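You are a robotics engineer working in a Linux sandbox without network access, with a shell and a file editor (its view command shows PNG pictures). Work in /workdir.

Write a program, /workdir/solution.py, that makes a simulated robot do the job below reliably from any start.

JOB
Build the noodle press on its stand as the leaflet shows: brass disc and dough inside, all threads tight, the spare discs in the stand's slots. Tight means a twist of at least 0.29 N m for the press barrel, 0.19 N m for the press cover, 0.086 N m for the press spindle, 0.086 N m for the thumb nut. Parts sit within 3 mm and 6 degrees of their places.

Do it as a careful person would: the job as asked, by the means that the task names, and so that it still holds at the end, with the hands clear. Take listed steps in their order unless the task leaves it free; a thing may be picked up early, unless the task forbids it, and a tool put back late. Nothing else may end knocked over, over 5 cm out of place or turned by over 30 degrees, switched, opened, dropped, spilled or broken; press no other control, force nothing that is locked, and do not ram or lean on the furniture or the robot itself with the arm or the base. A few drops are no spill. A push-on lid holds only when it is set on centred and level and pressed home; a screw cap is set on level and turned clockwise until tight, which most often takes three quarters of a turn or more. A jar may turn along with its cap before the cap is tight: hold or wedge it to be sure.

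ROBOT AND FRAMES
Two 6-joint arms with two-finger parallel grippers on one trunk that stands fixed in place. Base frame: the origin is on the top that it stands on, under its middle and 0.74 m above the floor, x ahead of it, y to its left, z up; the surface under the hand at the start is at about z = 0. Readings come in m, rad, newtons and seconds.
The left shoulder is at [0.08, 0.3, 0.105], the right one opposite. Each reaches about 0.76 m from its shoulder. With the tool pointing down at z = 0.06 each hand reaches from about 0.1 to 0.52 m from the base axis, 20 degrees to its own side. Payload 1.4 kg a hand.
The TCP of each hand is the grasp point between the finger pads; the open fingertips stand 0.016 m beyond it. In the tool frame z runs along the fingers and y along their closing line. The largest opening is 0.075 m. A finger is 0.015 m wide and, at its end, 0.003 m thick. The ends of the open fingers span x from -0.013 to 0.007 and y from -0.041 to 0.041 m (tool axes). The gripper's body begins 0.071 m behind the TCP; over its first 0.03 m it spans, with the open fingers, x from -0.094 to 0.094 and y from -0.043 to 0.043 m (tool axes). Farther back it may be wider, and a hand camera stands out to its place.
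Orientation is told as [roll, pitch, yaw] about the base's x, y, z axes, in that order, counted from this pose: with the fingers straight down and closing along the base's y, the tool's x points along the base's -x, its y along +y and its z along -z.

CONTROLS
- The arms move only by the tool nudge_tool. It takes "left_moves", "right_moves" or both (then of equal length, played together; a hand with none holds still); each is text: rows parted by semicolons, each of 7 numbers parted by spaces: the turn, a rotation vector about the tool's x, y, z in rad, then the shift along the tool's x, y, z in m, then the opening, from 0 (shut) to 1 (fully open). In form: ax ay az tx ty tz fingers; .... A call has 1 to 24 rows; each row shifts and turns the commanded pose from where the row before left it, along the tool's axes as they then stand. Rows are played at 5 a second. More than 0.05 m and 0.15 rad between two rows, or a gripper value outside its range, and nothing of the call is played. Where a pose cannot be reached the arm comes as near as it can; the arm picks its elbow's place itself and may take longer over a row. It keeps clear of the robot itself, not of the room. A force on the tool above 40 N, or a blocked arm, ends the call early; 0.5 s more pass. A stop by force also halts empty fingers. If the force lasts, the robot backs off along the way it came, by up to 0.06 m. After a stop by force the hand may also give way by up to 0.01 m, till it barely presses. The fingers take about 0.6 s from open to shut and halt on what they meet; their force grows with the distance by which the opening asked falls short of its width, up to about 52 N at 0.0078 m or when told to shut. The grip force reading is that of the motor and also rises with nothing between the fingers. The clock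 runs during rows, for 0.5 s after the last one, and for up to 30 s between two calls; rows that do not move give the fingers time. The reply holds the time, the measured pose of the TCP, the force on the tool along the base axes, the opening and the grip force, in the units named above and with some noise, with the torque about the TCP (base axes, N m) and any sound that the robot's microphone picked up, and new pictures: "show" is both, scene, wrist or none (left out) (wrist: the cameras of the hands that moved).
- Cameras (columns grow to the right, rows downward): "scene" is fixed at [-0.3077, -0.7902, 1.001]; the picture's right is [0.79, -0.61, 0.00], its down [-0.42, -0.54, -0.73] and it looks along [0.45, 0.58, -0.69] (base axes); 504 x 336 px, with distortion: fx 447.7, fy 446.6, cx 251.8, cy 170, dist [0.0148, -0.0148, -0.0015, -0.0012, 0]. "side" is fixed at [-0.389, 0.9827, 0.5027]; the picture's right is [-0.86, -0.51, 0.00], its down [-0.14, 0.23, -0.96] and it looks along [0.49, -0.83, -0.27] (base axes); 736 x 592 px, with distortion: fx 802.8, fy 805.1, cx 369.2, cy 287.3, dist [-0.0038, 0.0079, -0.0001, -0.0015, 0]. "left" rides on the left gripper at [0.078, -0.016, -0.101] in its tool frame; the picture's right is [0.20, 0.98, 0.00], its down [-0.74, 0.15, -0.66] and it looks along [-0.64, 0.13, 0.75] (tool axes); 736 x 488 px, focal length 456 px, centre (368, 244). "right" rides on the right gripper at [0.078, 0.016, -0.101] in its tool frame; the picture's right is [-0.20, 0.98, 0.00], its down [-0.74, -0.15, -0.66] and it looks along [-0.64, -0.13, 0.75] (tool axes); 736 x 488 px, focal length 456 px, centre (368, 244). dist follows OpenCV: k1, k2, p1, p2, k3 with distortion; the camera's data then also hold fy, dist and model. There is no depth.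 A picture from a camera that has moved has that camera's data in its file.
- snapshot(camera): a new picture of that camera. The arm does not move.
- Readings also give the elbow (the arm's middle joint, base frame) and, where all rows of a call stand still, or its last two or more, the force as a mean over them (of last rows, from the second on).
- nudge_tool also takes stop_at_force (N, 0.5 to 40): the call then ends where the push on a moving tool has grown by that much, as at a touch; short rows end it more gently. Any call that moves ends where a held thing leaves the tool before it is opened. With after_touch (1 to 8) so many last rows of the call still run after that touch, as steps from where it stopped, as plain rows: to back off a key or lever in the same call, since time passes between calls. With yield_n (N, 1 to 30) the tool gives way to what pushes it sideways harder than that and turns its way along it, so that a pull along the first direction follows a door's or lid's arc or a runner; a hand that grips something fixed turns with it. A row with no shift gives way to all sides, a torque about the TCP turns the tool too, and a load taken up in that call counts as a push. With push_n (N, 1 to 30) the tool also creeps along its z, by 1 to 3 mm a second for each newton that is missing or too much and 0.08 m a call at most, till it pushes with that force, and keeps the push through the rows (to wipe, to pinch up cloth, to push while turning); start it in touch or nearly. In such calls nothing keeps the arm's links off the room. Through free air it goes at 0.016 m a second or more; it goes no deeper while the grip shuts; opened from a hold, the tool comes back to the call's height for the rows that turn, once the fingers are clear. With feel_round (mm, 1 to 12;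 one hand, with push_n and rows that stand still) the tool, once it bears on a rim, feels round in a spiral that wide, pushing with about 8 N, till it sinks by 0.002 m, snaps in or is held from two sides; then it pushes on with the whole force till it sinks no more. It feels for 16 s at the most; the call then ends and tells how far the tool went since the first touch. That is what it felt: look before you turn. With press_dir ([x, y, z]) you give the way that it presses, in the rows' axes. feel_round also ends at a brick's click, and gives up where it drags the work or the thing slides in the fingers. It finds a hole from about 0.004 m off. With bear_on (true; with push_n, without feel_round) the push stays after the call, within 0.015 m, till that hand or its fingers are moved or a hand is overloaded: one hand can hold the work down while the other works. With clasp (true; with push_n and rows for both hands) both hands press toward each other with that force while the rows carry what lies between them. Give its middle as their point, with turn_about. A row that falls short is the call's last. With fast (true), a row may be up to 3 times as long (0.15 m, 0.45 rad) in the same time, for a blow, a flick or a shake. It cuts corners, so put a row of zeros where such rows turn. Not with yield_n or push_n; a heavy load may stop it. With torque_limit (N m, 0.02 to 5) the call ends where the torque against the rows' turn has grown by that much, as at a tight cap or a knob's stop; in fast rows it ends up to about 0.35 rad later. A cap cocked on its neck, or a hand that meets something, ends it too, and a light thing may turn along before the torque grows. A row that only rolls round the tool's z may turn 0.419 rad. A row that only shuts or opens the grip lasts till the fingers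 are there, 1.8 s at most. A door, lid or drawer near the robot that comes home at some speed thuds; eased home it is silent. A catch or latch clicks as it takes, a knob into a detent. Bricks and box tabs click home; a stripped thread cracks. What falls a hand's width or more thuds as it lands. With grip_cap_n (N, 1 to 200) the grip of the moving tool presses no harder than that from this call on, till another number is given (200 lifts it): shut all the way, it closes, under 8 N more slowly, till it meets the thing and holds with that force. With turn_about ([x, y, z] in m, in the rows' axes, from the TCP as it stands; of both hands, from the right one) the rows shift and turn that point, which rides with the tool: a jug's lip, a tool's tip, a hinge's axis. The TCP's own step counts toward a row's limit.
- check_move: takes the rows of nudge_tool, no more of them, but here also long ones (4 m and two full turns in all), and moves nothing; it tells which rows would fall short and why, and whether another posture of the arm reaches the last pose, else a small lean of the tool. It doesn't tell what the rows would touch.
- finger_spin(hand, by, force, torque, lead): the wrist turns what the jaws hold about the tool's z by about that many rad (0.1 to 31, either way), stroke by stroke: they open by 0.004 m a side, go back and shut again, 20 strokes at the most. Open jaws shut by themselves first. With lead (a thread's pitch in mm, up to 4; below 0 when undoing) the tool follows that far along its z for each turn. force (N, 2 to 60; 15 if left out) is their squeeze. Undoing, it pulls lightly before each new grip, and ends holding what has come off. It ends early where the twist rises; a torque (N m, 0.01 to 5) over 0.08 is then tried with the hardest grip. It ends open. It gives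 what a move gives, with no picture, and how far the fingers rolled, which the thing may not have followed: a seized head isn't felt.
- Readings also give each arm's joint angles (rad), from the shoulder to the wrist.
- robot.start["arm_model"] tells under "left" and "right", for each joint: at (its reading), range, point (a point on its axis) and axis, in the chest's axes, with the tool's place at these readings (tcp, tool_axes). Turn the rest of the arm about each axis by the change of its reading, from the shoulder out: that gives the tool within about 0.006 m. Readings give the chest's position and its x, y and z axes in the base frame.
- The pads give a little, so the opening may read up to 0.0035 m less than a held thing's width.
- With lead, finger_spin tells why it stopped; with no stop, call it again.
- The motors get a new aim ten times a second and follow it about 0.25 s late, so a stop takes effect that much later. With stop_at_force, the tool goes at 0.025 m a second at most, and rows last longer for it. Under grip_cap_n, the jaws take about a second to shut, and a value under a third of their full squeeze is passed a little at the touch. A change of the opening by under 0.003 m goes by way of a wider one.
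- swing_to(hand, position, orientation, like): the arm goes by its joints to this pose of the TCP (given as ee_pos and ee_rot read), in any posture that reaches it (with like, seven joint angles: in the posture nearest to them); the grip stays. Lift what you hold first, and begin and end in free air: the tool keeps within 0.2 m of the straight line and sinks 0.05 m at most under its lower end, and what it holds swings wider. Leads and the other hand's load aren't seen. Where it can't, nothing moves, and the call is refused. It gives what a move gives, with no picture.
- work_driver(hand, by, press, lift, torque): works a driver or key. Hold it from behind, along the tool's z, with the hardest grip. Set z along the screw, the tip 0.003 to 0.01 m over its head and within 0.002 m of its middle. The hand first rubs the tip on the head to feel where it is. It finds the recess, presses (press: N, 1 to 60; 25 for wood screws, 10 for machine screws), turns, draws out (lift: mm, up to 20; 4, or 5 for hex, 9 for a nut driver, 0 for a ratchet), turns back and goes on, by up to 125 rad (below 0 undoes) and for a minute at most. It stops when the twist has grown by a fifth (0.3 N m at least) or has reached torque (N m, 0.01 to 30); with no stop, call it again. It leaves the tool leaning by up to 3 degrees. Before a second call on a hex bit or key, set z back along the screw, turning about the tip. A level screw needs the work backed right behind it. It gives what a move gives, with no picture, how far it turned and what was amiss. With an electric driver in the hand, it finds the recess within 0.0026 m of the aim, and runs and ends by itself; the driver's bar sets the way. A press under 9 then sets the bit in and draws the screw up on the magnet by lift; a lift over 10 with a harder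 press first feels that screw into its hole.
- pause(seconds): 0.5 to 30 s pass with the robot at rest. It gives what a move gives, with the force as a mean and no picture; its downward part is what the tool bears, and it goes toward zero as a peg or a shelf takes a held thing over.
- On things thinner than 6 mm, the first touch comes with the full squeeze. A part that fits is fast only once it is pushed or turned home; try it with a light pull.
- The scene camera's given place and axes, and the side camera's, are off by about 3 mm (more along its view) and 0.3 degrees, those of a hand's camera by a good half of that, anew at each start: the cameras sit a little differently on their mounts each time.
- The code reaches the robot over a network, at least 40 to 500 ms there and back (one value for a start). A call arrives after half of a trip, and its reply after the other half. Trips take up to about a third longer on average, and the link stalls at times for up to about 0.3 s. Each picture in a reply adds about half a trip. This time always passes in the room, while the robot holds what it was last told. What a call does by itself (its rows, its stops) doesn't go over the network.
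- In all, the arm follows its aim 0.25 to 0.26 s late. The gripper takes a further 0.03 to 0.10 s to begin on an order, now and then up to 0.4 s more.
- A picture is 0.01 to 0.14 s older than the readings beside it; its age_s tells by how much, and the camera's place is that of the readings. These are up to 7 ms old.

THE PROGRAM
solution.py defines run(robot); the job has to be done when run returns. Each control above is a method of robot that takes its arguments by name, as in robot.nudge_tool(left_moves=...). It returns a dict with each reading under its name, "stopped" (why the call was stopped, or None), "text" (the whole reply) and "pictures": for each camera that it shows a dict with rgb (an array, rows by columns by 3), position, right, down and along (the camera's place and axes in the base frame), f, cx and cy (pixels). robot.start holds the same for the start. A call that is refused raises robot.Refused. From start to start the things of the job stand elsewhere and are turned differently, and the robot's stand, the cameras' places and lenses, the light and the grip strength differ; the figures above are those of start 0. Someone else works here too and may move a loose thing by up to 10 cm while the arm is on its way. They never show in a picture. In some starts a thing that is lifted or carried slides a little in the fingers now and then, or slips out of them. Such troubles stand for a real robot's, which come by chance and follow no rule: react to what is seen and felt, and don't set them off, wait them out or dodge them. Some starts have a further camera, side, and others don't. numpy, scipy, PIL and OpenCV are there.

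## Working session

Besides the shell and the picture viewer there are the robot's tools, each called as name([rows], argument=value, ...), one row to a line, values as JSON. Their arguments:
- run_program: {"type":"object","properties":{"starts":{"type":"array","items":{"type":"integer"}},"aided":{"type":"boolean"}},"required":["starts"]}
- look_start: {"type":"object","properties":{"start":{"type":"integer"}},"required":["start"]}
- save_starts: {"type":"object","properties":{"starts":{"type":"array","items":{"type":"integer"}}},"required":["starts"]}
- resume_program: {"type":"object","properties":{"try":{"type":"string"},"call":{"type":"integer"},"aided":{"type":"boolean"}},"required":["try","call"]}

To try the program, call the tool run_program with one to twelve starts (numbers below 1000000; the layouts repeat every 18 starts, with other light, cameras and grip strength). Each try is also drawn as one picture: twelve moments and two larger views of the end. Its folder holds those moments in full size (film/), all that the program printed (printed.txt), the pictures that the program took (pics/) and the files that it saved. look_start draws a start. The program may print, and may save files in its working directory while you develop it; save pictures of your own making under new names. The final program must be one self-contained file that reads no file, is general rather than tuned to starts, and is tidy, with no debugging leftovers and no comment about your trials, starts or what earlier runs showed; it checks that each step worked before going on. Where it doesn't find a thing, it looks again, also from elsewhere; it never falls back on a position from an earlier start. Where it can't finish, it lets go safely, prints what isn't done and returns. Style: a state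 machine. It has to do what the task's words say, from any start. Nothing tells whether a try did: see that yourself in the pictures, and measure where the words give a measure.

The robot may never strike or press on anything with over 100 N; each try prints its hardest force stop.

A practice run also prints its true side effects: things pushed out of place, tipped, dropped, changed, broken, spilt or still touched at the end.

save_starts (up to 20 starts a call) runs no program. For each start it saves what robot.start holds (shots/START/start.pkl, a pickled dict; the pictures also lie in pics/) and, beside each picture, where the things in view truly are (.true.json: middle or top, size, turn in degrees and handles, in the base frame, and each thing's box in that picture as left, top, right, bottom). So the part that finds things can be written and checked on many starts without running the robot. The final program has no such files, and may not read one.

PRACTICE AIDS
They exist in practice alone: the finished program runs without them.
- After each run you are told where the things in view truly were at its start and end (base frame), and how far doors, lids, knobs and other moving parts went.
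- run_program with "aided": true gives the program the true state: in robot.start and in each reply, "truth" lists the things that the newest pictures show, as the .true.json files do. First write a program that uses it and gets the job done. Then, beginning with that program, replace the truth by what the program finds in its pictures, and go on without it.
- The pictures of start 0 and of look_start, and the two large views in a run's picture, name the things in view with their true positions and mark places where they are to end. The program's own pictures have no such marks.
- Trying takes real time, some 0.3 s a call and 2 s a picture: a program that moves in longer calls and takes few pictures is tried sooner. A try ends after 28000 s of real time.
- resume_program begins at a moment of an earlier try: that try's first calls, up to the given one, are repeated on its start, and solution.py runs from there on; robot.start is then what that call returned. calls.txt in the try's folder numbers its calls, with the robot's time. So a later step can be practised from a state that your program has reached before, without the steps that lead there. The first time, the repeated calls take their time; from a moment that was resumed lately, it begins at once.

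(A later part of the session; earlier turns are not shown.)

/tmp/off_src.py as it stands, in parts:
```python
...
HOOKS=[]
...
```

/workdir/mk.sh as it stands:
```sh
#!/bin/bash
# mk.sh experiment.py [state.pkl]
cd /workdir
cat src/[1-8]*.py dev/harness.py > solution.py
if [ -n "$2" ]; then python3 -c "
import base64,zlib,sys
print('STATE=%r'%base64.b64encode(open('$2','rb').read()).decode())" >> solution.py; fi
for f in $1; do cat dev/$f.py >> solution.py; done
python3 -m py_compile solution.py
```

```bash
cd /workdir; cat dev/harness.py dev/y1.py; ./mk.sh y1
```

```text
# ---- development harness ----
import pickle,base64,zlib,traceback,time,os
np.set_printoptions(precision=2,suppress=True,linewidth=200)
U=np.array([MM]*3+[DEG]*3)
class Proxy:
    def __init__(s,r,n=0): s.r=r;s.start=r.start;s.Refused=r.Refused;s.n=n;s.t=r.start.get('time',0);s.truth={};s.note(r.start)
    def note(s,x):
        s.t=x.get('time',s.t)
        for t in x.get('truth') or []:
            o=s.truth.get(t['name']); s.truth[t['name']]=t
            if o and not (JOB[0] and JOB[0].step and JOB[0].step.name==t['name'] and STATE_[0]!='pick') and 'pakoda' not in t['name'] and norm(np.subtract(o['centre'],t['centre']))>0.0035: dbg('  !! MOVED',t['name'],o['centre'],t['centre'],t['yaw'],t['tilt'])
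    def __getattr__(s,k):
        f=getattr(s.r,k)
        def g(**a):
            x=f(**a);s.n+=1;s.note(x);s.last=x
            for line in x.get('text','').split('\n'):
                if k!='check_move' and any(w in line.lower() for w in('sound','heard','stopp','short','reach','clear of')): dbg('  !!',line[:300])
            return x
        return g
P_=None;JOB=[None];BUSY=set();LOG=[];SHOWN=[0]
def dbg(*a):
    LOG.append('%4d %5.0f '%(P_.n,P_.t)+' '.join('%.2f'%x if isinstance(x,(float,np.floating)) else str(x) for x in a))
    open('log.txt','a').write(LOG[-1]+'\n')
def show(tag,views,items,size=None):
    ims=[]
    sh,pl=items[0]; pts=apply(pl,sh.rows[:,:3]); c=(pts.max(0)+pts.min(0))/2; rad=size or max(norm(pts-c,axis=1).max()*1.5,0.035)
    for v in views[-3:]:
        r=rad*v.focal[0]/norm(c-v.eye); sc=160/r; u=v.project(c)
        M=np.array([[sc,0,160-sc*u[0]],[0,sc,160-sc*u[1]]]); im=cv2.warpAffine(np.ascontiguousarray(v.rgb[:,:,::-1]),M,(320,320),flags=cv2.INTER_CUBIC)
        for k,(s,p) in enumerate(items):
            q,_=v.contour(s,p); q=q[v.sees(q,items[:k]+items[k+1:])]
            for w in v.project(q)*sc+M[:,2]: cv2.circle(im,(int(round(w[0])),int(round(w[1]))),1,[(0,255,0),(255,0,255),(255,255,0)][k%3],-1)
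        im=np.ascontiguousarray(im[::-1,::-1]); cv2.putText(im,'%d %s'%(P_.n,tag),(3,14),0,0.5,(0,0,255),1); ims.append(im)
    SHOWN[0]+=1; cv2.imwrite('d%04d_%03d_%s.jpg'%(P_.n,SHOWN[0],tag),np.hstack(ims))
def keep(tag,views,extra):
    o=[]
    for v in views:
        o.append((cv2.imencode('.jpg',v.rgb,[1,97])[1],cv2.imencode('.png',v.free)[1],v.camera,v.focal,v.centre,v.lens))
    seen={}; flatten(JOB[0],seen)
    pickle.dump((o,extra,zlib.compress(pickle.dumps((P_.n,seen,id(JOB[0]),STATE_[0],P_.truth)))),open('k_%s_%d.pkl'%(tag,P_.n),'wb'))
def kept(path):
    o,extra,blob=pickle.load(open(path,'rb')); V=[]
    for r,f,*rest in o:
        v=View.__new__(View); v.rgb=cv2.imdecode(r,1); v.free=cv2.imdecode(f,0); v.camera,v.focal,v.centre,v.lens=rest; v.edge_maps={}; V.append(v)
    return V,extra,restore(blob)[0],pickle.loads(zlib.decompress(blob))[-1]
STATE_=['']
import io
CLS={c.__name__:c for c in(Job,Worker,Room,Eyes,Planner,Calibration)}
def flatten(o,seen):
    if o is P_: return ('@',)
    if isinstance(o,Step): return ('@step',o.name)
    if isinstance(o,Kind): return ('@kind',[k for k in KINDS if KINDS[k] is o][0])
    if isinstance(o,Grip): return ('@grip',tuple(o))
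    if type(o).__name__ in CLS:
        if id(o) not in seen: seen[id(o)]=None; seen[id(o)]=(type(o).__name__,{k:flatten(v,seen) for k,v in o.__dict__.items()})
        return ('@obj',id(o))
    if isinstance(o,dict): return {k:flatten(v,seen) for k,v in o.items() if k!='pictures'}
    if isinstance(o,(list,tuple)): return [flatten(v,seen) for v in o]
    return o
def inflate(seen,root):
    objs={i:CLS[c].__new__(CLS[c]) for i,(c,d) in seen.items()}
    def f(o):
        if isinstance(o,tuple): return P_ if o[0]=='@' else [s for s in STEPS if s.name==o[1]][0] if o[0]=='@step' else KINDS[o[1]] if o[0]=='@kind' else Grip(*o[1]) if o[0]=='@grip' else objs[o[1]]
        if isinstance(o,dict): return {k:f(v) for k,v in o.items()}
        return [f(v) for v in o] if isinstance(o,list) else o
    for i,(c,d) in seen.items(): objs[i].__dict__.update(DEFAULTS.get(c,{})); objs[i].__dict__.update(f(d))
    return objs[root]
DEFAULTS={}
HOOKS=[]
def mark(job,state):
    JOB[0]=job; STATE_[0]=state.__name__; seen={}; flatten(job,seen)
    dbg('==',state.__name__,job.step and job.step.name,'real %.0f'%(time.time()-T0))
    if state.__name__ not in('find','wake'): open('state_%d.pkl'%P_.n,'wb').write(zlib.compress(pickle.dumps((P_.n,seen,id(job),state.__name__,P_.truth))))
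    for h in HOOKS: h(job,state)
def restore(blob):
    n,seen,root,name,truth=pickle.loads(zlib.decompress(blob))
    if P_: P_.n=n; P_.truth={**truth,**P_.truth}
    job=inflate(seen,root); return job,getattr(job,name)
def tell(*names):
    o=[]
    for n in names:
        t=P_.truth.get(n)
        if t: o+=[n[-7:],(np.array(t['centre'][:2]+t['foot_top_z'])*1e3).round().astype(int),'yaw %d tilt %d'%(t['yaw'],t['tilt'])]
    if o: dbg('  TRUTH',*o)
T0=time.time()
SENT=[];_send=Arm.send
def send_(s,commands,**k):
    before=s.angles
    try: return _send(s,commands,**k)
    finally:
        with open('sent.pkl','ab') as f: pickle.dump((P_.n,s.hand,getattr(s,'load',None),STATE_[0],np.array(commands),before,s.angles,s.aim,{q:s.reply[s.hand+'_'+q] for q in('wrist_force','torque','grip_width','grasp_force')}),f)
Arm.send=send_
def run(robot):
    global P_
    P_=Proxy(robot)
    try:
        if 'STATE' in globals(): job,state=restore(base64.b64decode(STATE))
        else: job=Job(P_); state=job.wake
        job.run(state)
    except Exception: dbg(traceback.format_exc()); print(LOG[-1][-200:])
    dbg('real',time.time()-T0,'cpu',time.process_time())
def lost_hook(job,state):
    if state.__name__=='choose_step' and job.step and job.step.name not in SPARES and job.step.name in P_.truth:
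        if norm(np.array(P_.truth[job.step.name]['centre'][:2])-job.room.stand[:2,3])>0.03: raise RuntimeError('LOST')
HOOKS.append(lost_hook)
```

```bash
cd /workdir; cat >> dev/y1.py <<'E'
def budget_hook(job,state):
    if job.setbacks>3 or job.states>40: raise RuntimeError('BUDGET')
HOOKS.append(budget_hook)
E
./mk.sh y1
```

```text
(no output)
```

run_program(starts=[19,28,47,31,34,18,35,21], aided=true)

```text
start 19: the program ran to its end; ended at 2127 s after 1284 calls; force stops 0; side effects: none; picture: runs/023_start19/film.png
truly, at the start (base frame, m): six-sided ring middle [0.268, 0.303, 0.02], turned -175.0 degrees; brass disc middle [0.35, 0.215, 0.021], turned -90.0 degrees; steel disc middle [0.251, 0.02, 0.035], turned -180.0 degrees; copper disc middle [0.251, 0.08, 0.035], turned 180.0 degrees; black disc middle [0.251, 0.05, 0.035], turned 180.0 degrees; dough roll middle [0.422, 0.393, 0.028], turned -56.0 degrees; piston middle [0.154, 0.2, 0.012], turned -20.0 degrees; cross handle middle [0.295, -0.205, 0.025], turned 0.0 degrees; press barrel middle [0.287, 0.378, 0.043], turned -86.0 degrees; press cover middle [0.153, -0.073, 0.013], turned 166.0 degrees; press spindle middle [0.425, -0.205, 0.064], turned -90.0 degrees; thumb nut middle [0.273, -0.043, 0.022], turned 153.0 degrees; egg pakoda middle [0.368, 0.521, 0.025], turned 160.0 degrees; egg pakoda middle [0.444, 0.521, 0.025], turned -60.0 degrees; bamboo parts board middle [0.34, 0.05, 0.02], turned -90.0 degrees; red chutney pot middle [0.528, 0.521, 0.026], turned -90.0 degrees
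truly, at the end (base frame, m): six-sided ring middle [0.381, 0.075, 0.046], turned 85.0 degrees; brass disc middle [0.381, 0.075, 0.042], turned -109.0 degrees; steel disc middle [0.381, 0.007, 0.061], turned -1.0 degrees; copper disc middle [0.381, -0.022, 0.061], turned 178.0 degrees; black disc middle [0.379, -0.05, 0.061], turned -41.0 degrees; dough roll middle [0.38, 0.076, 0.071], turned -115.0 degrees; cross handle middle [0.381, 0.075, 0.209], turned 171.0 degrees; press barrel middle [0.381, 0.075, 0.085], turned 74.0 degrees; press cover middle [0.381, 0.075, 0.13], turned 75.0 degrees; press spindle middle [0.381, 0.075, 0.174], turned -96.0 degrees; thumb nut middle [0.381, 0.075, 0.224], turned -175.0 degrees; egg pakoda middle [0.368, 0.521, 0.025], turned 160.0 degrees; egg pakoda middle [0.444, 0.521, 0.025], turned -60.0 degrees; bamboo parts board middle [0.34, 0.05, 0.02], turned -90.0 degrees; press stand middle [0.381, 0.03, 0.031], turned -91.0 degrees; platter middle [0.45, 0.56, 0.006], turned -90.0 degrees
Setback in insert: the cross handle doesn't go in
The press is built.

start 28: the program ran to its end; ended at 1249 s after 855 calls; force stops 0; side effects: none; picture: runs/023_start28/film.png
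truly, at the start (base frame, m): six-sided ring middle [0.177, -0.237, 0.008], turned -73.0 degrees; brass disc middle [0.35, 0.015, 0.021], turned -90.0 degrees; steel disc middle [0.251, -0.18, 0.035], turned 180.0 degrees; copper disc middle [0.251, -0.12, 0.035], turned 180.0 degrees; black disc middle [0.251, -0.15, 0.035], turned 180.0 degrees; dough roll middle [0.157, -0.016, 0.028], turned 27.0 degrees; piston middle [0.289, 0.173, 0.012], turned -153.0 degrees; cross handle middle [0.295, -0.405, 0.025], turned 0.0 degrees; press barrel middle [0.177, 0.088, 0.043], turned -25.0 degrees; press cover middle [0.25, -0.011, 0.025], turned -58.0 degrees; press spindle middle [0.425, -0.405, 0.064], turned -90.0 degrees; thumb nut middle [0.398, -0.34, 0.022], turned 141.0 degrees; egg pakoda middle [0.368, 0.321, 0.025], turned 160.0 degrees; egg pakoda middle [0.444, 0.321, 0.025], turned -60.0 degrees; platter middle [0.45, 0.36, 0.006], turned -90.0 degrees; egg pakoda middle [0.368, 0.399, 0.025], turned 90.0 degrees
truly, at the end (base frame, m): six-sided ring middle [0.297, -0.165, 0.045], turned 161.0 degrees; brass disc middle [0.297, -0.161, 0.046], turned -14.0 degrees; steel disc middle [0.249, -0.179, 0.035], turned -147.0 degrees; copper disc middle [0.251, -0.12, 0.035], turned -180.0 degrees; black disc middle [0.251, -0.15, 0.035], turned -180.0 degrees; piston middle [0.375, -0.128, 0.058], turned 119.0 degrees; cross handle middle [0.295, -0.405, 0.025], turned 0.0 degrees; press barrel middle [0.291, -0.204, 0.04], turned 8.0 degrees; press cover middle [0.385, -0.122, 0.066], turned -124.0 degrees; press spindle middle [0.425, -0.405, 0.064], turned -90.0 degrees; thumb nut middle [0.398, -0.34, 0.022], turned 141.0 degrees; noodle press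 leaflet middle [0.615, -0.208, 0.133], turned -89.0 degrees; press stand middle [0.38, -0.17, 0.031], turned -90.0 degrees; egg pakoda middle [0.368, 0.321, 0.025], turned 160.0 degrees; bamboo parts board middle [0.34, -0.15, 0.02], turned -90.0 degrees; egg pakoda middle [0.368, 0.399, 0.025], turned 90.0 degrees
Setback in insert: the brass disc doesn't go in
Setback in take_stance: the press cover isn't on its thread
Setback in find: the press cover isn't in sight
Setback in find: the press cover isn't in sight
Setback in find: the press cover isn't in sight
"solution.py", line 2167, in budget_hook
    if job.setbacks>3 or job.states>40: raise RuntimeError('BUDGET')
                                        ^^^^^^^^^^^^^^^^^^^^^^^^^^^^
RuntimeError: BUDGET

start 47: the program ran to its end; ended at 1663 s after 1165 calls; force stops 0; side effects: none; picture: runs/023_start47/film.png
truly, at the start (base frame, m): six-sided ring middle [0.162, -0.003, 0.008], turned -85.0 degrees; brass disc middle [0.35, 0.115, 0.021], turned -90.0 degrees; steel disc middle [0.251, -0.08, 0.035], turned -180.0 degrees; copper disc middle [0.251, -0.02, 0.035], turned -180.0 degrees; black disc middle [0.251, -0.05, 0.035], turned -180.0 degrees; dough roll middle [0.186, 0.143, 0.028], turned -178.0 degrees; piston middle [0.22, 0.225, 0.024], turned -143.0 degrees; cross handle middle [0.295, -0.305, 0.025], turned 0.0 degrees; press barrel middle [0.331, 0.189, 0.055], turned 23.0 degrees; press cover middle [0.161, -0.082, 0.013], turned 160.0 degrees; press spindle middle [0.425, -0.305, 0.064], turned -90.0 degrees; thumb nut middle [0.238, -0.166, 0.022], turned 49.0 degrees; egg pakoda middle [0.368, 0.421, 0.025], turned 160.0 degrees; egg pakoda middle [0.444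, 0.421, 0.025], turned -60.0 degrees; red chutney pot middle [0.528, 0.421, 0.026], turned -90.0 degrees; platter middle [0.45, 0.46, 0.006], turned -90.0 degrees
truly, at the end (base frame, m): six-sided ring middle [0.38, -0.024, 0.046], turned -94.0 degrees; brass disc middle [0.38, -0.024, 0.042], turned -80.0 degrees; steel disc middle [0.379, -0.091, 0.061], turned 179.0 degrees; copper disc middle [0.378, -0.121, 0.061], turned 179.0 degrees; black disc middle [0.38, -0.151, 0.061], turned 179.0 degrees; piston middle [0.38, -0.024, 0.11], turned -179.0 degrees; cross handle middle [0.38, -0.024, 0.209], turned 18.0 degrees; press barrel middle [0.38, -0.024, 0.085], turned -153.0 degrees; press cover middle [0.38, -0.024, 0.13], turned 24.0 degrees; press spindle middle [0.38, -0.024, 0.174], turned -70.0 degrees; thumb nut middle [0.38, -0.024, 0.224], turned 82.0 degrees; egg pakoda middle [0.368, 0.421, 0.025], turned 160.0 degrees; egg pakoda middle [0.444, 0.421, 0.025], turned -60.0 degrees; egg pakoda middle [0.368, 0.499, 0.025], turned 90.0 degrees; platter middle [0.45, 0.46, 0.006], turned -90.0 degrees; press stand middle [0.38, -0.069, 0.031], turned -91.0 degrees
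Setback in pick: the thumb nut isn't where it was
The press is built.

start 31: the program ran to its end; ended at 2508 s after 1519 calls; force stops 0; side effects: none; picture: runs/023_start31/film.png
truly, at the start (base frame, m): six-sided ring middle [0.335, 0.144, 0.02], turned -41.0 degrees; brass disc middle [0.35, 0.065, 0.021], turned -90.0 degrees; steel disc middle [0.251, -0.13, 0.035], turned 180.0 degrees; copper disc middle [0.251, -0.07, 0.035], turned 180.0 degrees; black disc middle [0.251, -0.1, 0.035], turned 180.0 degrees; dough roll middle [0.231, -0.03, 0.04], turned 37.0 degrees; piston middle [0.227, 0.151, 0.024], turned -64.0 degrees; cross handle middle [0.295, -0.355, 0.025], turned 0.0 degrees; press barrel middle [0.155, 0.08, 0.043], turned -75.0 degrees; press cover middle [0.413, -0.298, 0.025], turned 10.0 degrees; press spindle middle [0.425, -0.355, 0.064], turned -90.0 degrees; thumb nut middle [0.433, -0.416, 0.01], turned -61.0 degrees; egg pakoda middle [0.368, 0.371, 0.025], turned 160.0 degrees; egg pakoda middle [0.444, 0.371, 0.025], turned -60.0 degrees; platter middle [0.45, 0.41, 0.006], turned -90.0 degrees; red chutney pot middle [0.528, 0.371, 0.026], turned -90.0 degrees
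truly, at the end (base frame, m): six-sided ring middle [0.384, -0.076, 0.046], turned -97.0 degrees; brass disc middle [0.384, -0.076, 0.042], turned -127.0 degrees; steel disc middle [0.379, -0.142, 0.061], turned -5.0 degrees; copper disc middle [0.379, -0.172, 0.061], turned -2.0 degrees; black disc middle [0.376, -0.203, 0.061], turned 177.0 degrees; dough roll middle [0.384, -0.075, 0.071], turned 48.0 degrees; piston middle [0.383, -0.076, 0.11], turned -113.0 degrees; cross handle middle [0.384, -0.076, 0.209], turned 127.0 degrees; press barrel middle [0.384, -0.076, 0.085], turned 81.0 degrees; press cover middle [0.384, -0.076, 0.13], turned -24.0 degrees; press spindle middle [0.384, -0.076, 0.174], turned -48.0 degrees; thumb nut middle [0.384, -0.076, 0.224], turned 68.0 degrees; egg pakoda middle [0.368, 0.371, 0.025], turned 160.0 degrees; egg pakoda middle [0.444, 0.371, 0.025], turned -60.0 degrees; egg pakoda middle [0.368, 0.449, 0.025], turned 90.0 degrees; press stand middle [0.381, -0.12, 0.031], turned -93.0 degrees
Setback in check: the press cover doesn't sit in its place
Setback in check: the press spindle doesn't sit in its place
Setback in screw: stopped in row 3 (left hand): the held thing left the tool; the commanded pose is now the measured one
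Setback in insert: the cross handle doesn't go in
Setback in insert: the cross handle doesn't go in
The press is built.

start 34: the program ran to its end; ended at 845 s after 581 calls; force stops 0; side effects: wj sev piston is still touched; picture: runs/023_start34/film.png
truly, at the start (base frame, m): six-sided ring middle [0.253, -0.227, 0.02], turned -47.0 degrees; brass disc middle [0.35, 0.065, 0.021], turned -90.0 degrees; steel disc middle [0.251, -0.13, 0.035], turned -180.0 degrees; copper disc middle [0.251, -0.07, 0.035], turned -180.0 degrees; black disc middle [0.251, -0.1, 0.035], turned -180.0 degrees; dough roll middle [0.449, 0.037, 0.04], turned 120.0 degrees; piston middle [0.166, 0.13, 0.012], turned -61.0 degrees; cross handle middle [0.295, -0.355, 0.025], turned 0.0 degrees; press barrel middle [0.433, 0.117, 0.055], turned -134.0 degrees; press cover middle [0.155, -0.09, 0.013], turned -95.0 degrees; press spindle middle [0.425, -0.355, 0.064], turned -90.0 degrees; thumb nut middle [0.458, -0.293, 0.022], turned -110.0 degrees; egg pakoda middle [0.368, 0.371, 0.025], turned 160.0 degrees; egg pakoda middle [0.444, 0.371, 0.025], turned -60.0 degrees; platter middle [0.45, 0.41, 0.006], turned -90.0 degrees; red chutney pot middle [0.528, 0.371, 0.026], turned -90.0 degrees
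truly, at the end (base frame, m): six-sided ring middle [0.38, -0.077, 0.051], turned -30.0 degrees; brass disc middle [0.38, -0.077, 0.047], turned -105.0 degrees; steel disc middle [0.251, -0.13, 0.035], turned 180.0 degrees; copper disc middle [0.251, -0.07, 0.035], turned 180.0 degrees; black disc middle [0.251, -0.1, 0.035], turned 180.0 degrees; dough roll middle [0.382, -0.072, 0.075], turned 133.0 degrees; piston middle [0.382, -0.075, 0.148], turned -109.0 degrees; cross handle middle [0.295, -0.355, 0.025], turned 0.0 degrees; press barrel middle [0.384, -0.072, 0.09], turned 56.0 degrees; press cover middle [0.155, -0.09, 0.013], turned -95.0 degrees; press spindle middle [0.425, -0.355, 0.064], turned -90.0 degrees; thumb nut middle [0.458, -0.293, 0.022], turned -110.0 degrees; press stand middle [0.38, -0.12, 0.031], turned -90.0 degrees; bamboo parts board middle [0.34, -0.1, 0.02], turned -90.0 degrees; noodle press leaflet middle [0.601, -0.109, 0.133], turned -91.0 degrees; egg pakoda middle [0.368, 0.371, 0.025], turned 160.0 degrees
Setback in insert: the piston doesn't go in
Setback in insert: the piston doesn't go in
Setback in insert: the piston doesn't go in
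Setback in insert: the piston doesn't go in
"solution.py", line 2167, in budget_hook
    if job.setbacks>3 or job.states>40: raise RuntimeError('BUDGET')
                                        ^^^^^^^^^^^^^^^^^^^^^^^^^^^^
RuntimeError: BUDGET

start 18: the program ran to its end; ended at 1683 s after 1215 calls; force stops 0; side effects: none; picture: runs/023_start18/film.png
truly, at the start (base frame, m): six-sided ring middle [0.361, 0.138, 0.02], turned 96.0 degrees; brass disc middle [0.3, 0.065, 0.021], turned -90.0 degrees; steel disc middle [0.201, -0.13, 0.035], turned 180.0 degrees; copper disc middle [0.201, -0.07, 0.035], turned 180.0 degrees; black disc middle [0.201, -0.1, 0.035], turned 180.0 degrees; dough roll middle [0.164, -0.029, 0.04], turned 9.0 degrees; piston middle [0.335, 0.242, 0.012], turned -42.0 degrees; cross handle middle [0.245, -0.355, 0.025], turned 0.0 degrees; press barrel middle [0.232, 0.253, 0.043], turned 74.0 degrees; press cover middle [0.147, -0.206, 0.021], turned -12.0 degrees; press spindle middle [0.375, -0.355, 0.064], turned -90.0 degrees; thumb nut middle [0.206, -0.308, 0.022], turned 70.0 degrees; egg pakoda middle [0.394, 0.371, 0.025], turned -60.0 degrees; red chutney pot middle [0.478, 0.371, 0.026], turned -90.0 degrees; egg pakoda middle [0.318, 0.371, 0.025], turned 160.0 degrees; platter middle [0.4, 0.41, 0.006], turned -90.0 degrees
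truly, at the end (base frame, m): six-sided ring middle [0.331, -0.075, 0.046], turned 86.0 degrees; brass disc middle [0.331, -0.075, 0.042], turned -108.0 degrees; steel disc middle [0.33, -0.141, 0.061], turned 179.0 degrees; copper disc middle [0.331, -0.172, 0.061], turned 179.0 degrees; black disc middle [0.331, -0.202, 0.061], turned 179.0 degrees; dough roll middle [0.331, -0.075, 0.071], turned -9.0 degrees; piston middle [0.331, -0.075, 0.11], turned -90.0 degrees; cross handle middle [0.331, -0.074, 0.209], turned -165.0 degrees; press barrel middle [0.331, -0.075, 0.085], turned -142.0 degrees; press cover middle [0.331, -0.075, 0.13], turned 87.0 degrees; thumb nut middle [0.331, -0.075, 0.224], turned 172.0 degrees; egg pakoda middle [0.318, 0.371, 0.025], turned 160.0 degrees; egg pakoda middle [0.394, 0.371, 0.025], turned -60.0 degrees; egg pakoda middle [0.318, 0.449, 0.025], turned 90.0 degrees; press stand middle [0.331, -0.12, 0.031], turned -90.0 degrees; platter middle [0.4, 0.41, 0.006], turned -90.0 degrees
Setback in carry: the right arm fell short
The press is built.

start 35: the program ran to its end; ended at 1124 s after 841 calls; force stops 0; side effects: wj sev dough broken; picture: runs/023_start35/film.png
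truly, at the start (base frame, m): six-sided ring middle [0.273, 0.001, 0.02], turned -177.0 degrees; brass disc middle [0.35, 0.065, 0.021], turned -90.0 degrees; steel disc middle [0.251, -0.13, 0.035], turned 180.0 degrees; copper disc middle [0.251, -0.07, 0.035], turned 180.0 degrees; black disc middle [0.251, -0.1, 0.035], turned 180.0 degrees; dough roll middle [0.521, 0.151, 0.028], turned -145.0 degrees; piston middle [0.472, 0.225, 0.012], turned 25.0 degrees; cross handle middle [0.295, -0.355, 0.025], turned 0.0 degrees; press barrel middle [0.165, 0.004, 0.043], turned -126.0 degrees; press cover middle [0.331, -0.441, 0.013], turned 84.0 degrees; press spindle middle [0.425, -0.355, 0.064], turned -90.0 degrees; thumb nut middle [0.25, -0.413, 0.015], turned 164.0 degrees; egg pakoda middle [0.368, 0.371, 0.025], turned 160.0 degrees; egg pakoda middle [0.444, 0.371, 0.025], turned -60.0 degrees; platter middle [0.45, 0.41, 0.006], turned -90.0 degrees; red chutney pot middle [0.528, 0.371, 0.026], turned -90.0 degrees
truly, at the end (base frame, m): six-sided ring middle [0.38, -0.075, 0.046], turned -154.0 degrees; brass disc middle [0.38, -0.075, 0.042], turned -110.0 degrees; steel disc middle [0.251, -0.13, 0.035], turned 180.0 degrees; copper disc middle [0.251, -0.07, 0.035], turned 180.0 degrees; black disc middle [0.251, -0.1, 0.035], turned 180.0 degrees; dough roll middle [0.383, -0.075, 0.071], turned 179.0 degrees; piston middle [0.381, -0.075, 0.11], turned -2.0 degrees; cross handle middle [0.128, -0.045, 0.005], turned 90.0 degrees; press barrel middle [0.38, -0.075, 0.085], turned 43.0 degrees; press cover middle [0.38, -0.075, 0.13], turned 37.0 degrees; press spindle middle [0.38, -0.075, 0.174], turned -49.0 degrees; thumb nut middle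 [0.25, -0.414, 0.015], turned 162.0 degrees; egg pakoda middle [0.368, 0.371, 0.025], turned 160.0 degrees; press stand middle [0.38, -0.12, 0.031], turned -91.0 degrees; egg pakoda middle [0.444, 0.371, 0.025], turned -60.0 degrees; egg pakoda middle [0.368, 0.449, 0.025], turned 90.0 degrees
Setback in insert: stopped in row 1 (left hand): the held thing left the tool; the commanded pose is now the measured one
Setback in screw: stopped in row 2 (right hand): the held thing left the tool; the commanded pose is now the measured one
Setback in pick: no hand can take the cross handle
Setback in pick: no hand can take the cross handle
Setback in pick: no hand can take the cross handle
Setback in pick: no hand can take the cross handle
"solution.py", line 2167, in budget_hook
    if job.setbacks>3 or job.states>40: raise RuntimeError('BUDGET')
                                        ^^^^^^^^^^^^^^^^^^^^^^^^^^^^
RuntimeError: BUDGET

start 21: the program ran to its end; ended at 1833 s after 1123 calls; force stops 0; side effects: wj sev nut is still touched; picture: runs/023_start21/film.png
truly, at the start (base frame, m): six-sided ring middle [0.131, -0.102, 0.014], turned 51.0 degrees; brass disc middle [0.3, 0.165, 0.021], turned -90.0 degrees; steel disc middle [0.201, -0.03, 0.035], turned -180.0 degrees; copper disc middle [0.201, 0.03, 0.035], turned -180.0 degrees; black disc middle [0.201, 0.0, 0.035], turned -180.0 degrees; dough roll middle [0.138, 0.167, 0.028], turned 48.0 degrees; piston middle [0.263, 0.32, 0.012], turned 94.0 degrees; cross handle middle [0.245, -0.255, 0.025], turned 0.0 degrees; press barrel middle [0.366, 0.193, 0.055], turned 70.0 degrees; press cover middle [0.277, -0.338, 0.013], turned -45.0 degrees; press spindle middle [0.375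, -0.255, 0.064], turned -90.0 degrees; thumb nut middle [0.414, 0.043, 0.022], turned 21.0 degrees; egg pakoda middle [0.394, 0.471, 0.025], turned -60.0 degrees; egg pakoda middle [0.318, 0.471, 0.025], turned 160.0 degrees; red chutney pot middle [0.478, 0.471, 0.026], turned -90.0 degrees; platter middle [0.4, 0.51, 0.006], turned -90.0 degrees
truly, at the end (base frame, m): six-sided ring middle [0.331, 0.025, 0.046], turned 146.0 degrees; brass disc middle [0.331, 0.026, 0.042], turned -19.0 degrees; steel disc middle [0.201, -0.03, 0.035], turned 180.0 degrees; copper disc middle [0.201, 0.03, 0.035], turned 180.0 degrees; black disc middle [0.201, 0.0, 0.035], turned 180.0 degrees; dough roll middle [0.331, 0.024, 0.071], turned 27.0 degrees; piston middle [0.33, 0.025, 0.11], turned -23.0 degrees; cross handle middle [0.332, 0.025, 0.209], turned 109.0 degrees; press barrel middle [0.331, 0.025, 0.085], turned -111.0 degrees; press cover middle [0.331, 0.025, 0.13], turned -69.0 degrees; press spindle middle [0.331, 0.025, 0.174], turned -72.0 degrees; thumb nut middle [0.335, 0.027, 0.235], turned 115.0 degrees; press stand middle [0.331, -0.02, 0.031], turned -90.0 degrees; bamboo parts board middle [0.29, 0.0, 0.02], turned -90.0 degrees; noodle press leaflet middle [0.552, -0.02, 0.133], turned -93.0 degrees
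Setback in insert: the thumb nut doesn't go in
Setback in insert: the thumb nut doesn't go in
Setback in insert: the thumb nut doesn't go in
Setback in insert: the thumb nut doesn't go in
"solution.py", line 2167, in budget_hook
    if job.setbacks>3 or job.states>40: raise RuntimeError('BUDGET')
                                        ^^^^^^^^^^^^^^^^^^^^^^^^^^^^
RuntimeError: BUDGET
```

```bash
cd /workdir; for s in 19 28 47 31 34 18 35 21; do echo "--- $s"; grep -n "!!\|SETBACK" runs/023_start$s/log.txt | grep -v "torque" | cut -c1-170 | head -14; done
```

```text
--- 19
74:  98   157   !! MOVED six-sided ring [0.268, 0.303, 0.02] [0.266, 0.302, 0.048] -175.00 0
134: 141   216   !! MOVED brass disc [0.35, 0.215, 0.021] [0.349, 0.216, 0.049] -90.00 1
190: 178   268   !! MOVED press barrel [0.287, 0.378, 0.043] [0.285, 0.377, 0.07] -86.00 0
342: 294   478   !! MOVED dough roll [0.422, 0.393, 0.028] [0.417, 0.393, 0.057] -56.00 1
405: 347   548   !! MOVED piston [0.152, 0.201, 0.012] [0.151, 0.2, 0.037] -18.00 0
468: 394   613   !! MOVED press cover [0.153, -0.073, 0.013] [0.153, -0.072, 0.039] 166.00 1
619: 510   821   !! MOVED press spindle [0.425, -0.205, 0.064] [0.42, -0.208, 0.101] -89.00 1
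928: 740  1227   !! MOVED cross handle [0.295, -0.205, 0.025] [0.298, -0.208, 0.027] 0.00 8
934: 745  1235   !! MOVED cross handle [0.298, -0.207, 0.025] [0.292, -0.212, 0.053] 0.00 2
962: 776  1281   !! MOVED cross handle [0.132, -0.071, 0.005] [0.133, -0.068, 0.03] 91.00 2
1036: 881  1410 SETBACK the cross handle doesn't go in
1096: 931  1479   !! MOVED thumb nut [0.272, -0.044, 0.022] [0.274, -0.04, 0.047] 152.00 1
1361:1155  1923   !! MOVED steel disc [0.251, 0.02, 0.035] [0.252, 0.022, 0.064] 173.00 91
1420:1201  2003   !! MOVED copper disc [0.251, 0.08, 0.035] [0.251, 0.082, 0.063] -179.00 90
--- 28
73:  96   160   !! MOVED six-sided ring [0.177, -0.237, 0.008] [0.179, -0.237, 0.036] -73.00 1
128: 242   311   !! MOVED brass disc [0.349, 0.016, 0.021] [0.349, 0.015, 0.05] -90.00 0
194: 294   379 SETBACK the brass disc doesn't go in
249: 332   436   !! MOVED press barrel [0.178, 0.088, 0.043] [0.178, 0.088, 0.069] -25.00 0
376: 432   630   !! MOVED dough roll [0.157, -0.016, 0.028] [0.157, -0.017, 0.059] 27.00 0
409: 467   682   !! MOVED six-sided ring [0.38, -0.125, 0.046] [0.371, -0.13, 0.069] 86.00 3
410: 467   682   !! MOVED brass disc [0.38, -0.126, 0.042] [0.371, -0.131, 0.065] -110.00 3
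411: 467   682   !! MOVED press barrel [0.38, -0.125, 0.086] [0.372, -0.129, 0.109] 140.00 3
414: 469   685   !! MOVED six-sided ring [0.371, -0.13, 0.07] [0.361, -0.146, 0.081] 100.00 5
415: 469   685   !! MOVED brass disc [0.371, -0.131, 0.065] [0.361, -0.147, 0.077] -96.00 5
416: 469   685   !! MOVED press barrel [0.372, -0.129, 0.109] [0.363, -0.144, 0.12] 153.00 5
436: 476   697   !! MOVED six-sided ring [0.362, -0.146, 0.082] [0.355, -0.148, 0.053] 102.00 14
437: 476   697   !! MOVED brass disc [0.362, -0.147, 0.078] [0.357, -0.148, 0.049] -94.00 14
438: 476   697   !! MOVED dough roll [0.362, -0.144, 0.107] [0.349, -0.153, 0.076] 3.00 14
--- 47
67:  91   119   !! MOVED small clear lid [0.102, 0.04, -0.383] [0.102, -0.05, -0.383] -90.00 0
68:  92   119   !! MOVED small clear lid [0.102, -0.05, -0.383] [0.102, 0.04, -0.383] -90.00 0
69:  92   119   !! MOVED small clear lid [0.102, 0.04, -0.383] [0.102, -0.05, -0.383] -90.00 0
72:  93   120   !! MOVED small clear lid [0.102, -0.05, -0.383] [0.102, 0.04, -0.383] -90.00 0
73:  93   120   !! MOVED small clear lid [0.102, 0.04, -0.383] [0.102, -0.05, -0.383] -90.00 0
75:  94   121   !! MOVED small clear lid [0.102, -0.05, -0.383] [0.102, 0.04, -0.383] -90.00 0
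76:  94   121   !! MOVED small clear lid [0.102, 0.04, -0.383] [0.102, -0.05, -0.383] -90.00 0
78:  95   122   !! MOVED small clear lid [0.102, -0.05, -0.383] [0.102, 0.04, -0.383] -90.00 0
79:  95   122   !! MOVED small clear lid [0.102, 0.04, -0.383] [0.102, -0.05, -0.383] -90.00 0
81:  96   122   !! MOVED small clear lid [0.102, -0.05, -0.383] [0.102, 0.04, -0.383] -90.00 0
82:  96   122   !! MOVED small clear lid [0.102, 0.04, -0.383] [0.102, -0.05, -0.383] -90.00 0
84:  97   123   !! MOVED small clear lid [0.102, -0.05, -0.383] [0.102, 0.04, -0.383] -90.00 0
85:  97   123   !! MOVED small clear lid [0.102, 0.04, -0.383] [0.102, -0.05, -0.383] -90.00 0
87:  98   126   !! MOVED small clear lid [0.102, -0.05, -0.383] [0.102, 0.04, -0.383] -90.00 0
--- 31
81: 107   177   !! MOVED six-sided ring [0.335, 0.145, 0.02] [0.334, 0.145, 0.048] -41.00 0
140: 149   237   !! MOVED brass disc [0.349, 0.066, 0.021] [0.349, 0.065, 0.05] -90.00 0
194: 184   288   !! MOVED press barrel [0.155, 0.08, 0.043] [0.154, 0.08, 0.069] -75.00 1
346: 299   499   !! MOVED dough roll [0.23, -0.03, 0.04] [0.229, -0.029, 0.071] 36.00 0
410: 353   572   !! MOVED piston [0.226, 0.151, 0.024] [0.224, 0.148, 0.051] -63.00 1
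473: 400   639   !! MOVED press cover [0.412, -0.298, 0.025] [0.412, -0.298, 0.056] 10.00 1
632: 518   857 SETBACK the press cover doesn't sit in its place
702: 564   922   !! MOVED press spindle [0.425, -0.355, 0.064] [0.426, -0.353, 0.109] -90.00 0
1036: 804  1333 SETBACK the press spindle doesn't sit in its place
1056: 820  1362   !! stopped in row 3 (left hand): the held thing left the tool; the commanded pose is now the measured one
1057: 820  1362 SETBACK stopped in row 3 (left hand): the held thing left the tool; the commanded pose is now the measured one
1148: 881  1453   !! MOVED cross handle [0.295, -0.356, 0.025] [0.295, -0.356, 0.054] 0.00 2
1176: 911  1499   !! MOVED cross handle [0.131, -0.054, 0.005] [0.133, -0.054, 0.031] 91.00 0
1250:1002  1613 SETBACK the cross handle doesn't go in
--- 34
73:  96   154   !! MOVED six-sided ring [0.253, -0.227, 0.02] [0.252, -0.228, 0.05] -47.00 0
133: 138   211   !! MOVED brass disc [0.35, 0.065, 0.021] [0.35, 0.066, 0.051] -90.00 1
188: 174   260   !! MOVED press barrel [0.433, 0.117, 0.055] [0.432, 0.117, 0.083] -134.00 0
329: 285   462   !! MOVED dough roll [0.449, 0.037, 0.04] [0.449, 0.038, 0.069] 120.00 0
362: 319   509   !! MOVED six-sided ring [0.38, -0.075, 0.046] [0.371, -0.08, 0.064] -33.00 1
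363: 319   509   !! MOVED brass disc [0.381, -0.075, 0.042] [0.372, -0.08, 0.06] -109.00 1
364: 319   509   !! MOVED press barrel [0.38, -0.075, 0.086] [0.37, -0.08, 0.104] 52.00 1
367: 321   511   !! MOVED six-sided ring [0.371, -0.08, 0.064] [0.371, -0.085, 0.065] -33.00 3
368: 321   511   !! MOVED brass disc [0.372, -0.08, 0.06] [0.372, -0.085, 0.06] -108.00 3
369: 321   511   !! MOVED press barrel [0.37, -0.08, 0.104] [0.372, -0.084, 0.104] 53.00 3
389: 328   522   !! MOVED six-sided ring [0.372, -0.085, 0.065] [0.374, -0.082, 0.051] -33.00 10
390: 328   522   !! MOVED brass disc [0.372, -0.085, 0.061] [0.375, -0.083, 0.047] -108.00 10
391: 328   522   !! MOVED dough roll [0.371, -0.083, 0.09] [0.377, -0.077, 0.076] 130.00 10
392: 328   522   !! MOVED press barrel [0.373, -0.084, 0.104] [0.378, -0.077, 0.09] 53.00 10
--- 18
74:  98   125   !! MOVED six-sided ring [0.361, 0.138, 0.02] [0.36, 0.138, 0.047] 96.00 1
133: 139   170   !! MOVED brass disc [0.299, 0.066, 0.021] [0.301, 0.066, 0.049] -90.00 0
198: 185   217   !! MOVED press barrel [0.232, 0.253, 0.043] [0.231, 0.253, 0.069] 75.00 1
334: 292   379   !! MOVED dough roll [0.165, -0.029, 0.04] [0.165, -0.031, 0.069] 11.00 0
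398: 345   434   !! MOVED piston [0.335, 0.242, 0.012] [0.333, 0.243, 0.045] -43.00 1
461: 391   486   !! MOVED press cover [0.146, -0.205, 0.021] [0.149, -0.206, 0.05] -12.00 18
617: 510   662   !! MOVED press spindle [0.375, -0.355, 0.064] [0.379, -0.355, 0.109] -89.00 1
950: 757  1017   !! MOVED cross handle [0.245, -0.353, 0.025] [0.245, -0.351, 0.056] 0.00 1
977: 788  1057   !! MOVED cross handle [0.107, 0.095, 0.011] [0.104, 0.096, 0.043] 1.00 6
1043: 850  1125   !! MOVED thumb nut [0.206, -0.308, 0.022] [0.204, -0.305, 0.053] 70.00 0
1071: 881  1160   !! MOVED thumb nut [0.108, 0.094, 0.01] [0.106, 0.097, 0.04] -159.00 0
1305:1083  1506   !! MOVED steel disc [0.201, -0.129, 0.035] [0.201, -0.129, 0.067] 179.00 90
1364:1129  1575   !! MOVED copper disc [0.201, -0.07, 0.035] [0.2, -0.07, 0.066] -179.00 90
1369:1132  1581   !! right hand out of reach, approached as far as the arm can: row 13 (row 13: the arm can't take that pose from this posture; short by 0.009 m and 0.035
--- 35
73:  96   125   !! MOVED six-sided ring [0.273, 0.0, 0.02] [0.273, -0.001, 0.047] -177.00 1
133: 138   167   !! MOVED brass disc [0.35, 0.065, 0.021] [0.349, 0.064, 0.049] -90.00 0
188: 174   206   !! MOVED press barrel [0.165, 0.004, 0.043] [0.164, 0.002, 0.069] -126.00 0
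328: 283   371   !! MOVED dough roll [0.521, 0.15, 0.028] [0.52, 0.149, 0.047] -146.00 0
369: 320   407   !! stopped in row 1 (left hand): the held thing left the tool; the commanded pose is now the measured one
370: 320   407 SETBACK stopped in row 1 (left hand): the held thing left the tool; the commanded pose is now the measured one
406: 378   462   !! MOVED piston [0.472, 0.225, 0.012] [0.472, 0.223, 0.04] 25.00 0
469: 425   514   !! MOVED press cover [0.331, -0.441, 0.013] [0.332, -0.441, 0.045] 84.00 0
556: 502   649   !! stopped in row 2 (right hand): the held thing left the tool; the commanded pose is now the measured one
557: 502   649 SETBACK stopped in row 2 (right hand): the held thing left the tool; the commanded pose is now the measured one
645: 558   708   !! MOVED press spindle [0.425, -0.356, 0.064] [0.427, -0.354, 0.109] -89.00 0
960: 792  1047   !! MOVED cross handle [0.295, -0.355, 0.025] [0.296, -0.356, 0.056] 1.00 0
976: 808  1065 SETBACK no hand can take the cross handle
991: 819  1085 SETBACK no hand can take the cross handle
--- 21
74:  99   168   !! MOVED six-sided ring [0.131, -0.102, 0.014] [0.131, -0.101, 0.04] 51.00 13
133: 141   230   !! MOVED brass disc [0.3, 0.165, 0.021] [0.3, 0.165, 0.053] -90.00 0
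188: 177   283   !! MOVED press barrel [0.366, 0.193, 0.055] [0.365, 0.193, 0.084] 70.00 1
334: 289   495   !! MOVED dough roll [0.138, 0.167, 0.028] [0.139, 0.166, 0.052] 47.00 1
398: 343   572   !! MOVED piston [0.263, 0.32, 0.012] [0.261, 0.321, 0.044] 95.00 1
461: 390   642   !! MOVED press cover [0.277, -0.338, 0.013] [0.274, -0.339, 0.045] -45.00 0
614: 509   867   !! MOVED press spindle [0.375, -0.255, 0.064] [0.374, -0.258, 0.11] -91.00 0
944: 752  1309   !! MOVED cross handle [0.245, -0.255, 0.025] [0.244, -0.254, 0.055] 1.00 1
973: 786  1364   !! MOVED cross handle [0.114, -0.052, 0.012] [0.114, -0.054, 0.043] 21.00 7
1032: 833  1434   !! MOVED thumb nut [0.413, 0.044, 0.022] [0.411, 0.045, 0.051] 21.00 1
1106: 897  1524 SETBACK the thumb nut doesn't go in
1180: 967  1620 SETBACK the thumb nut doesn't go in
1254:1045  1726 SETBACK the thumb nut doesn't go in
1328:1123  1833 SETBACK the thumb nut doesn't go in
```

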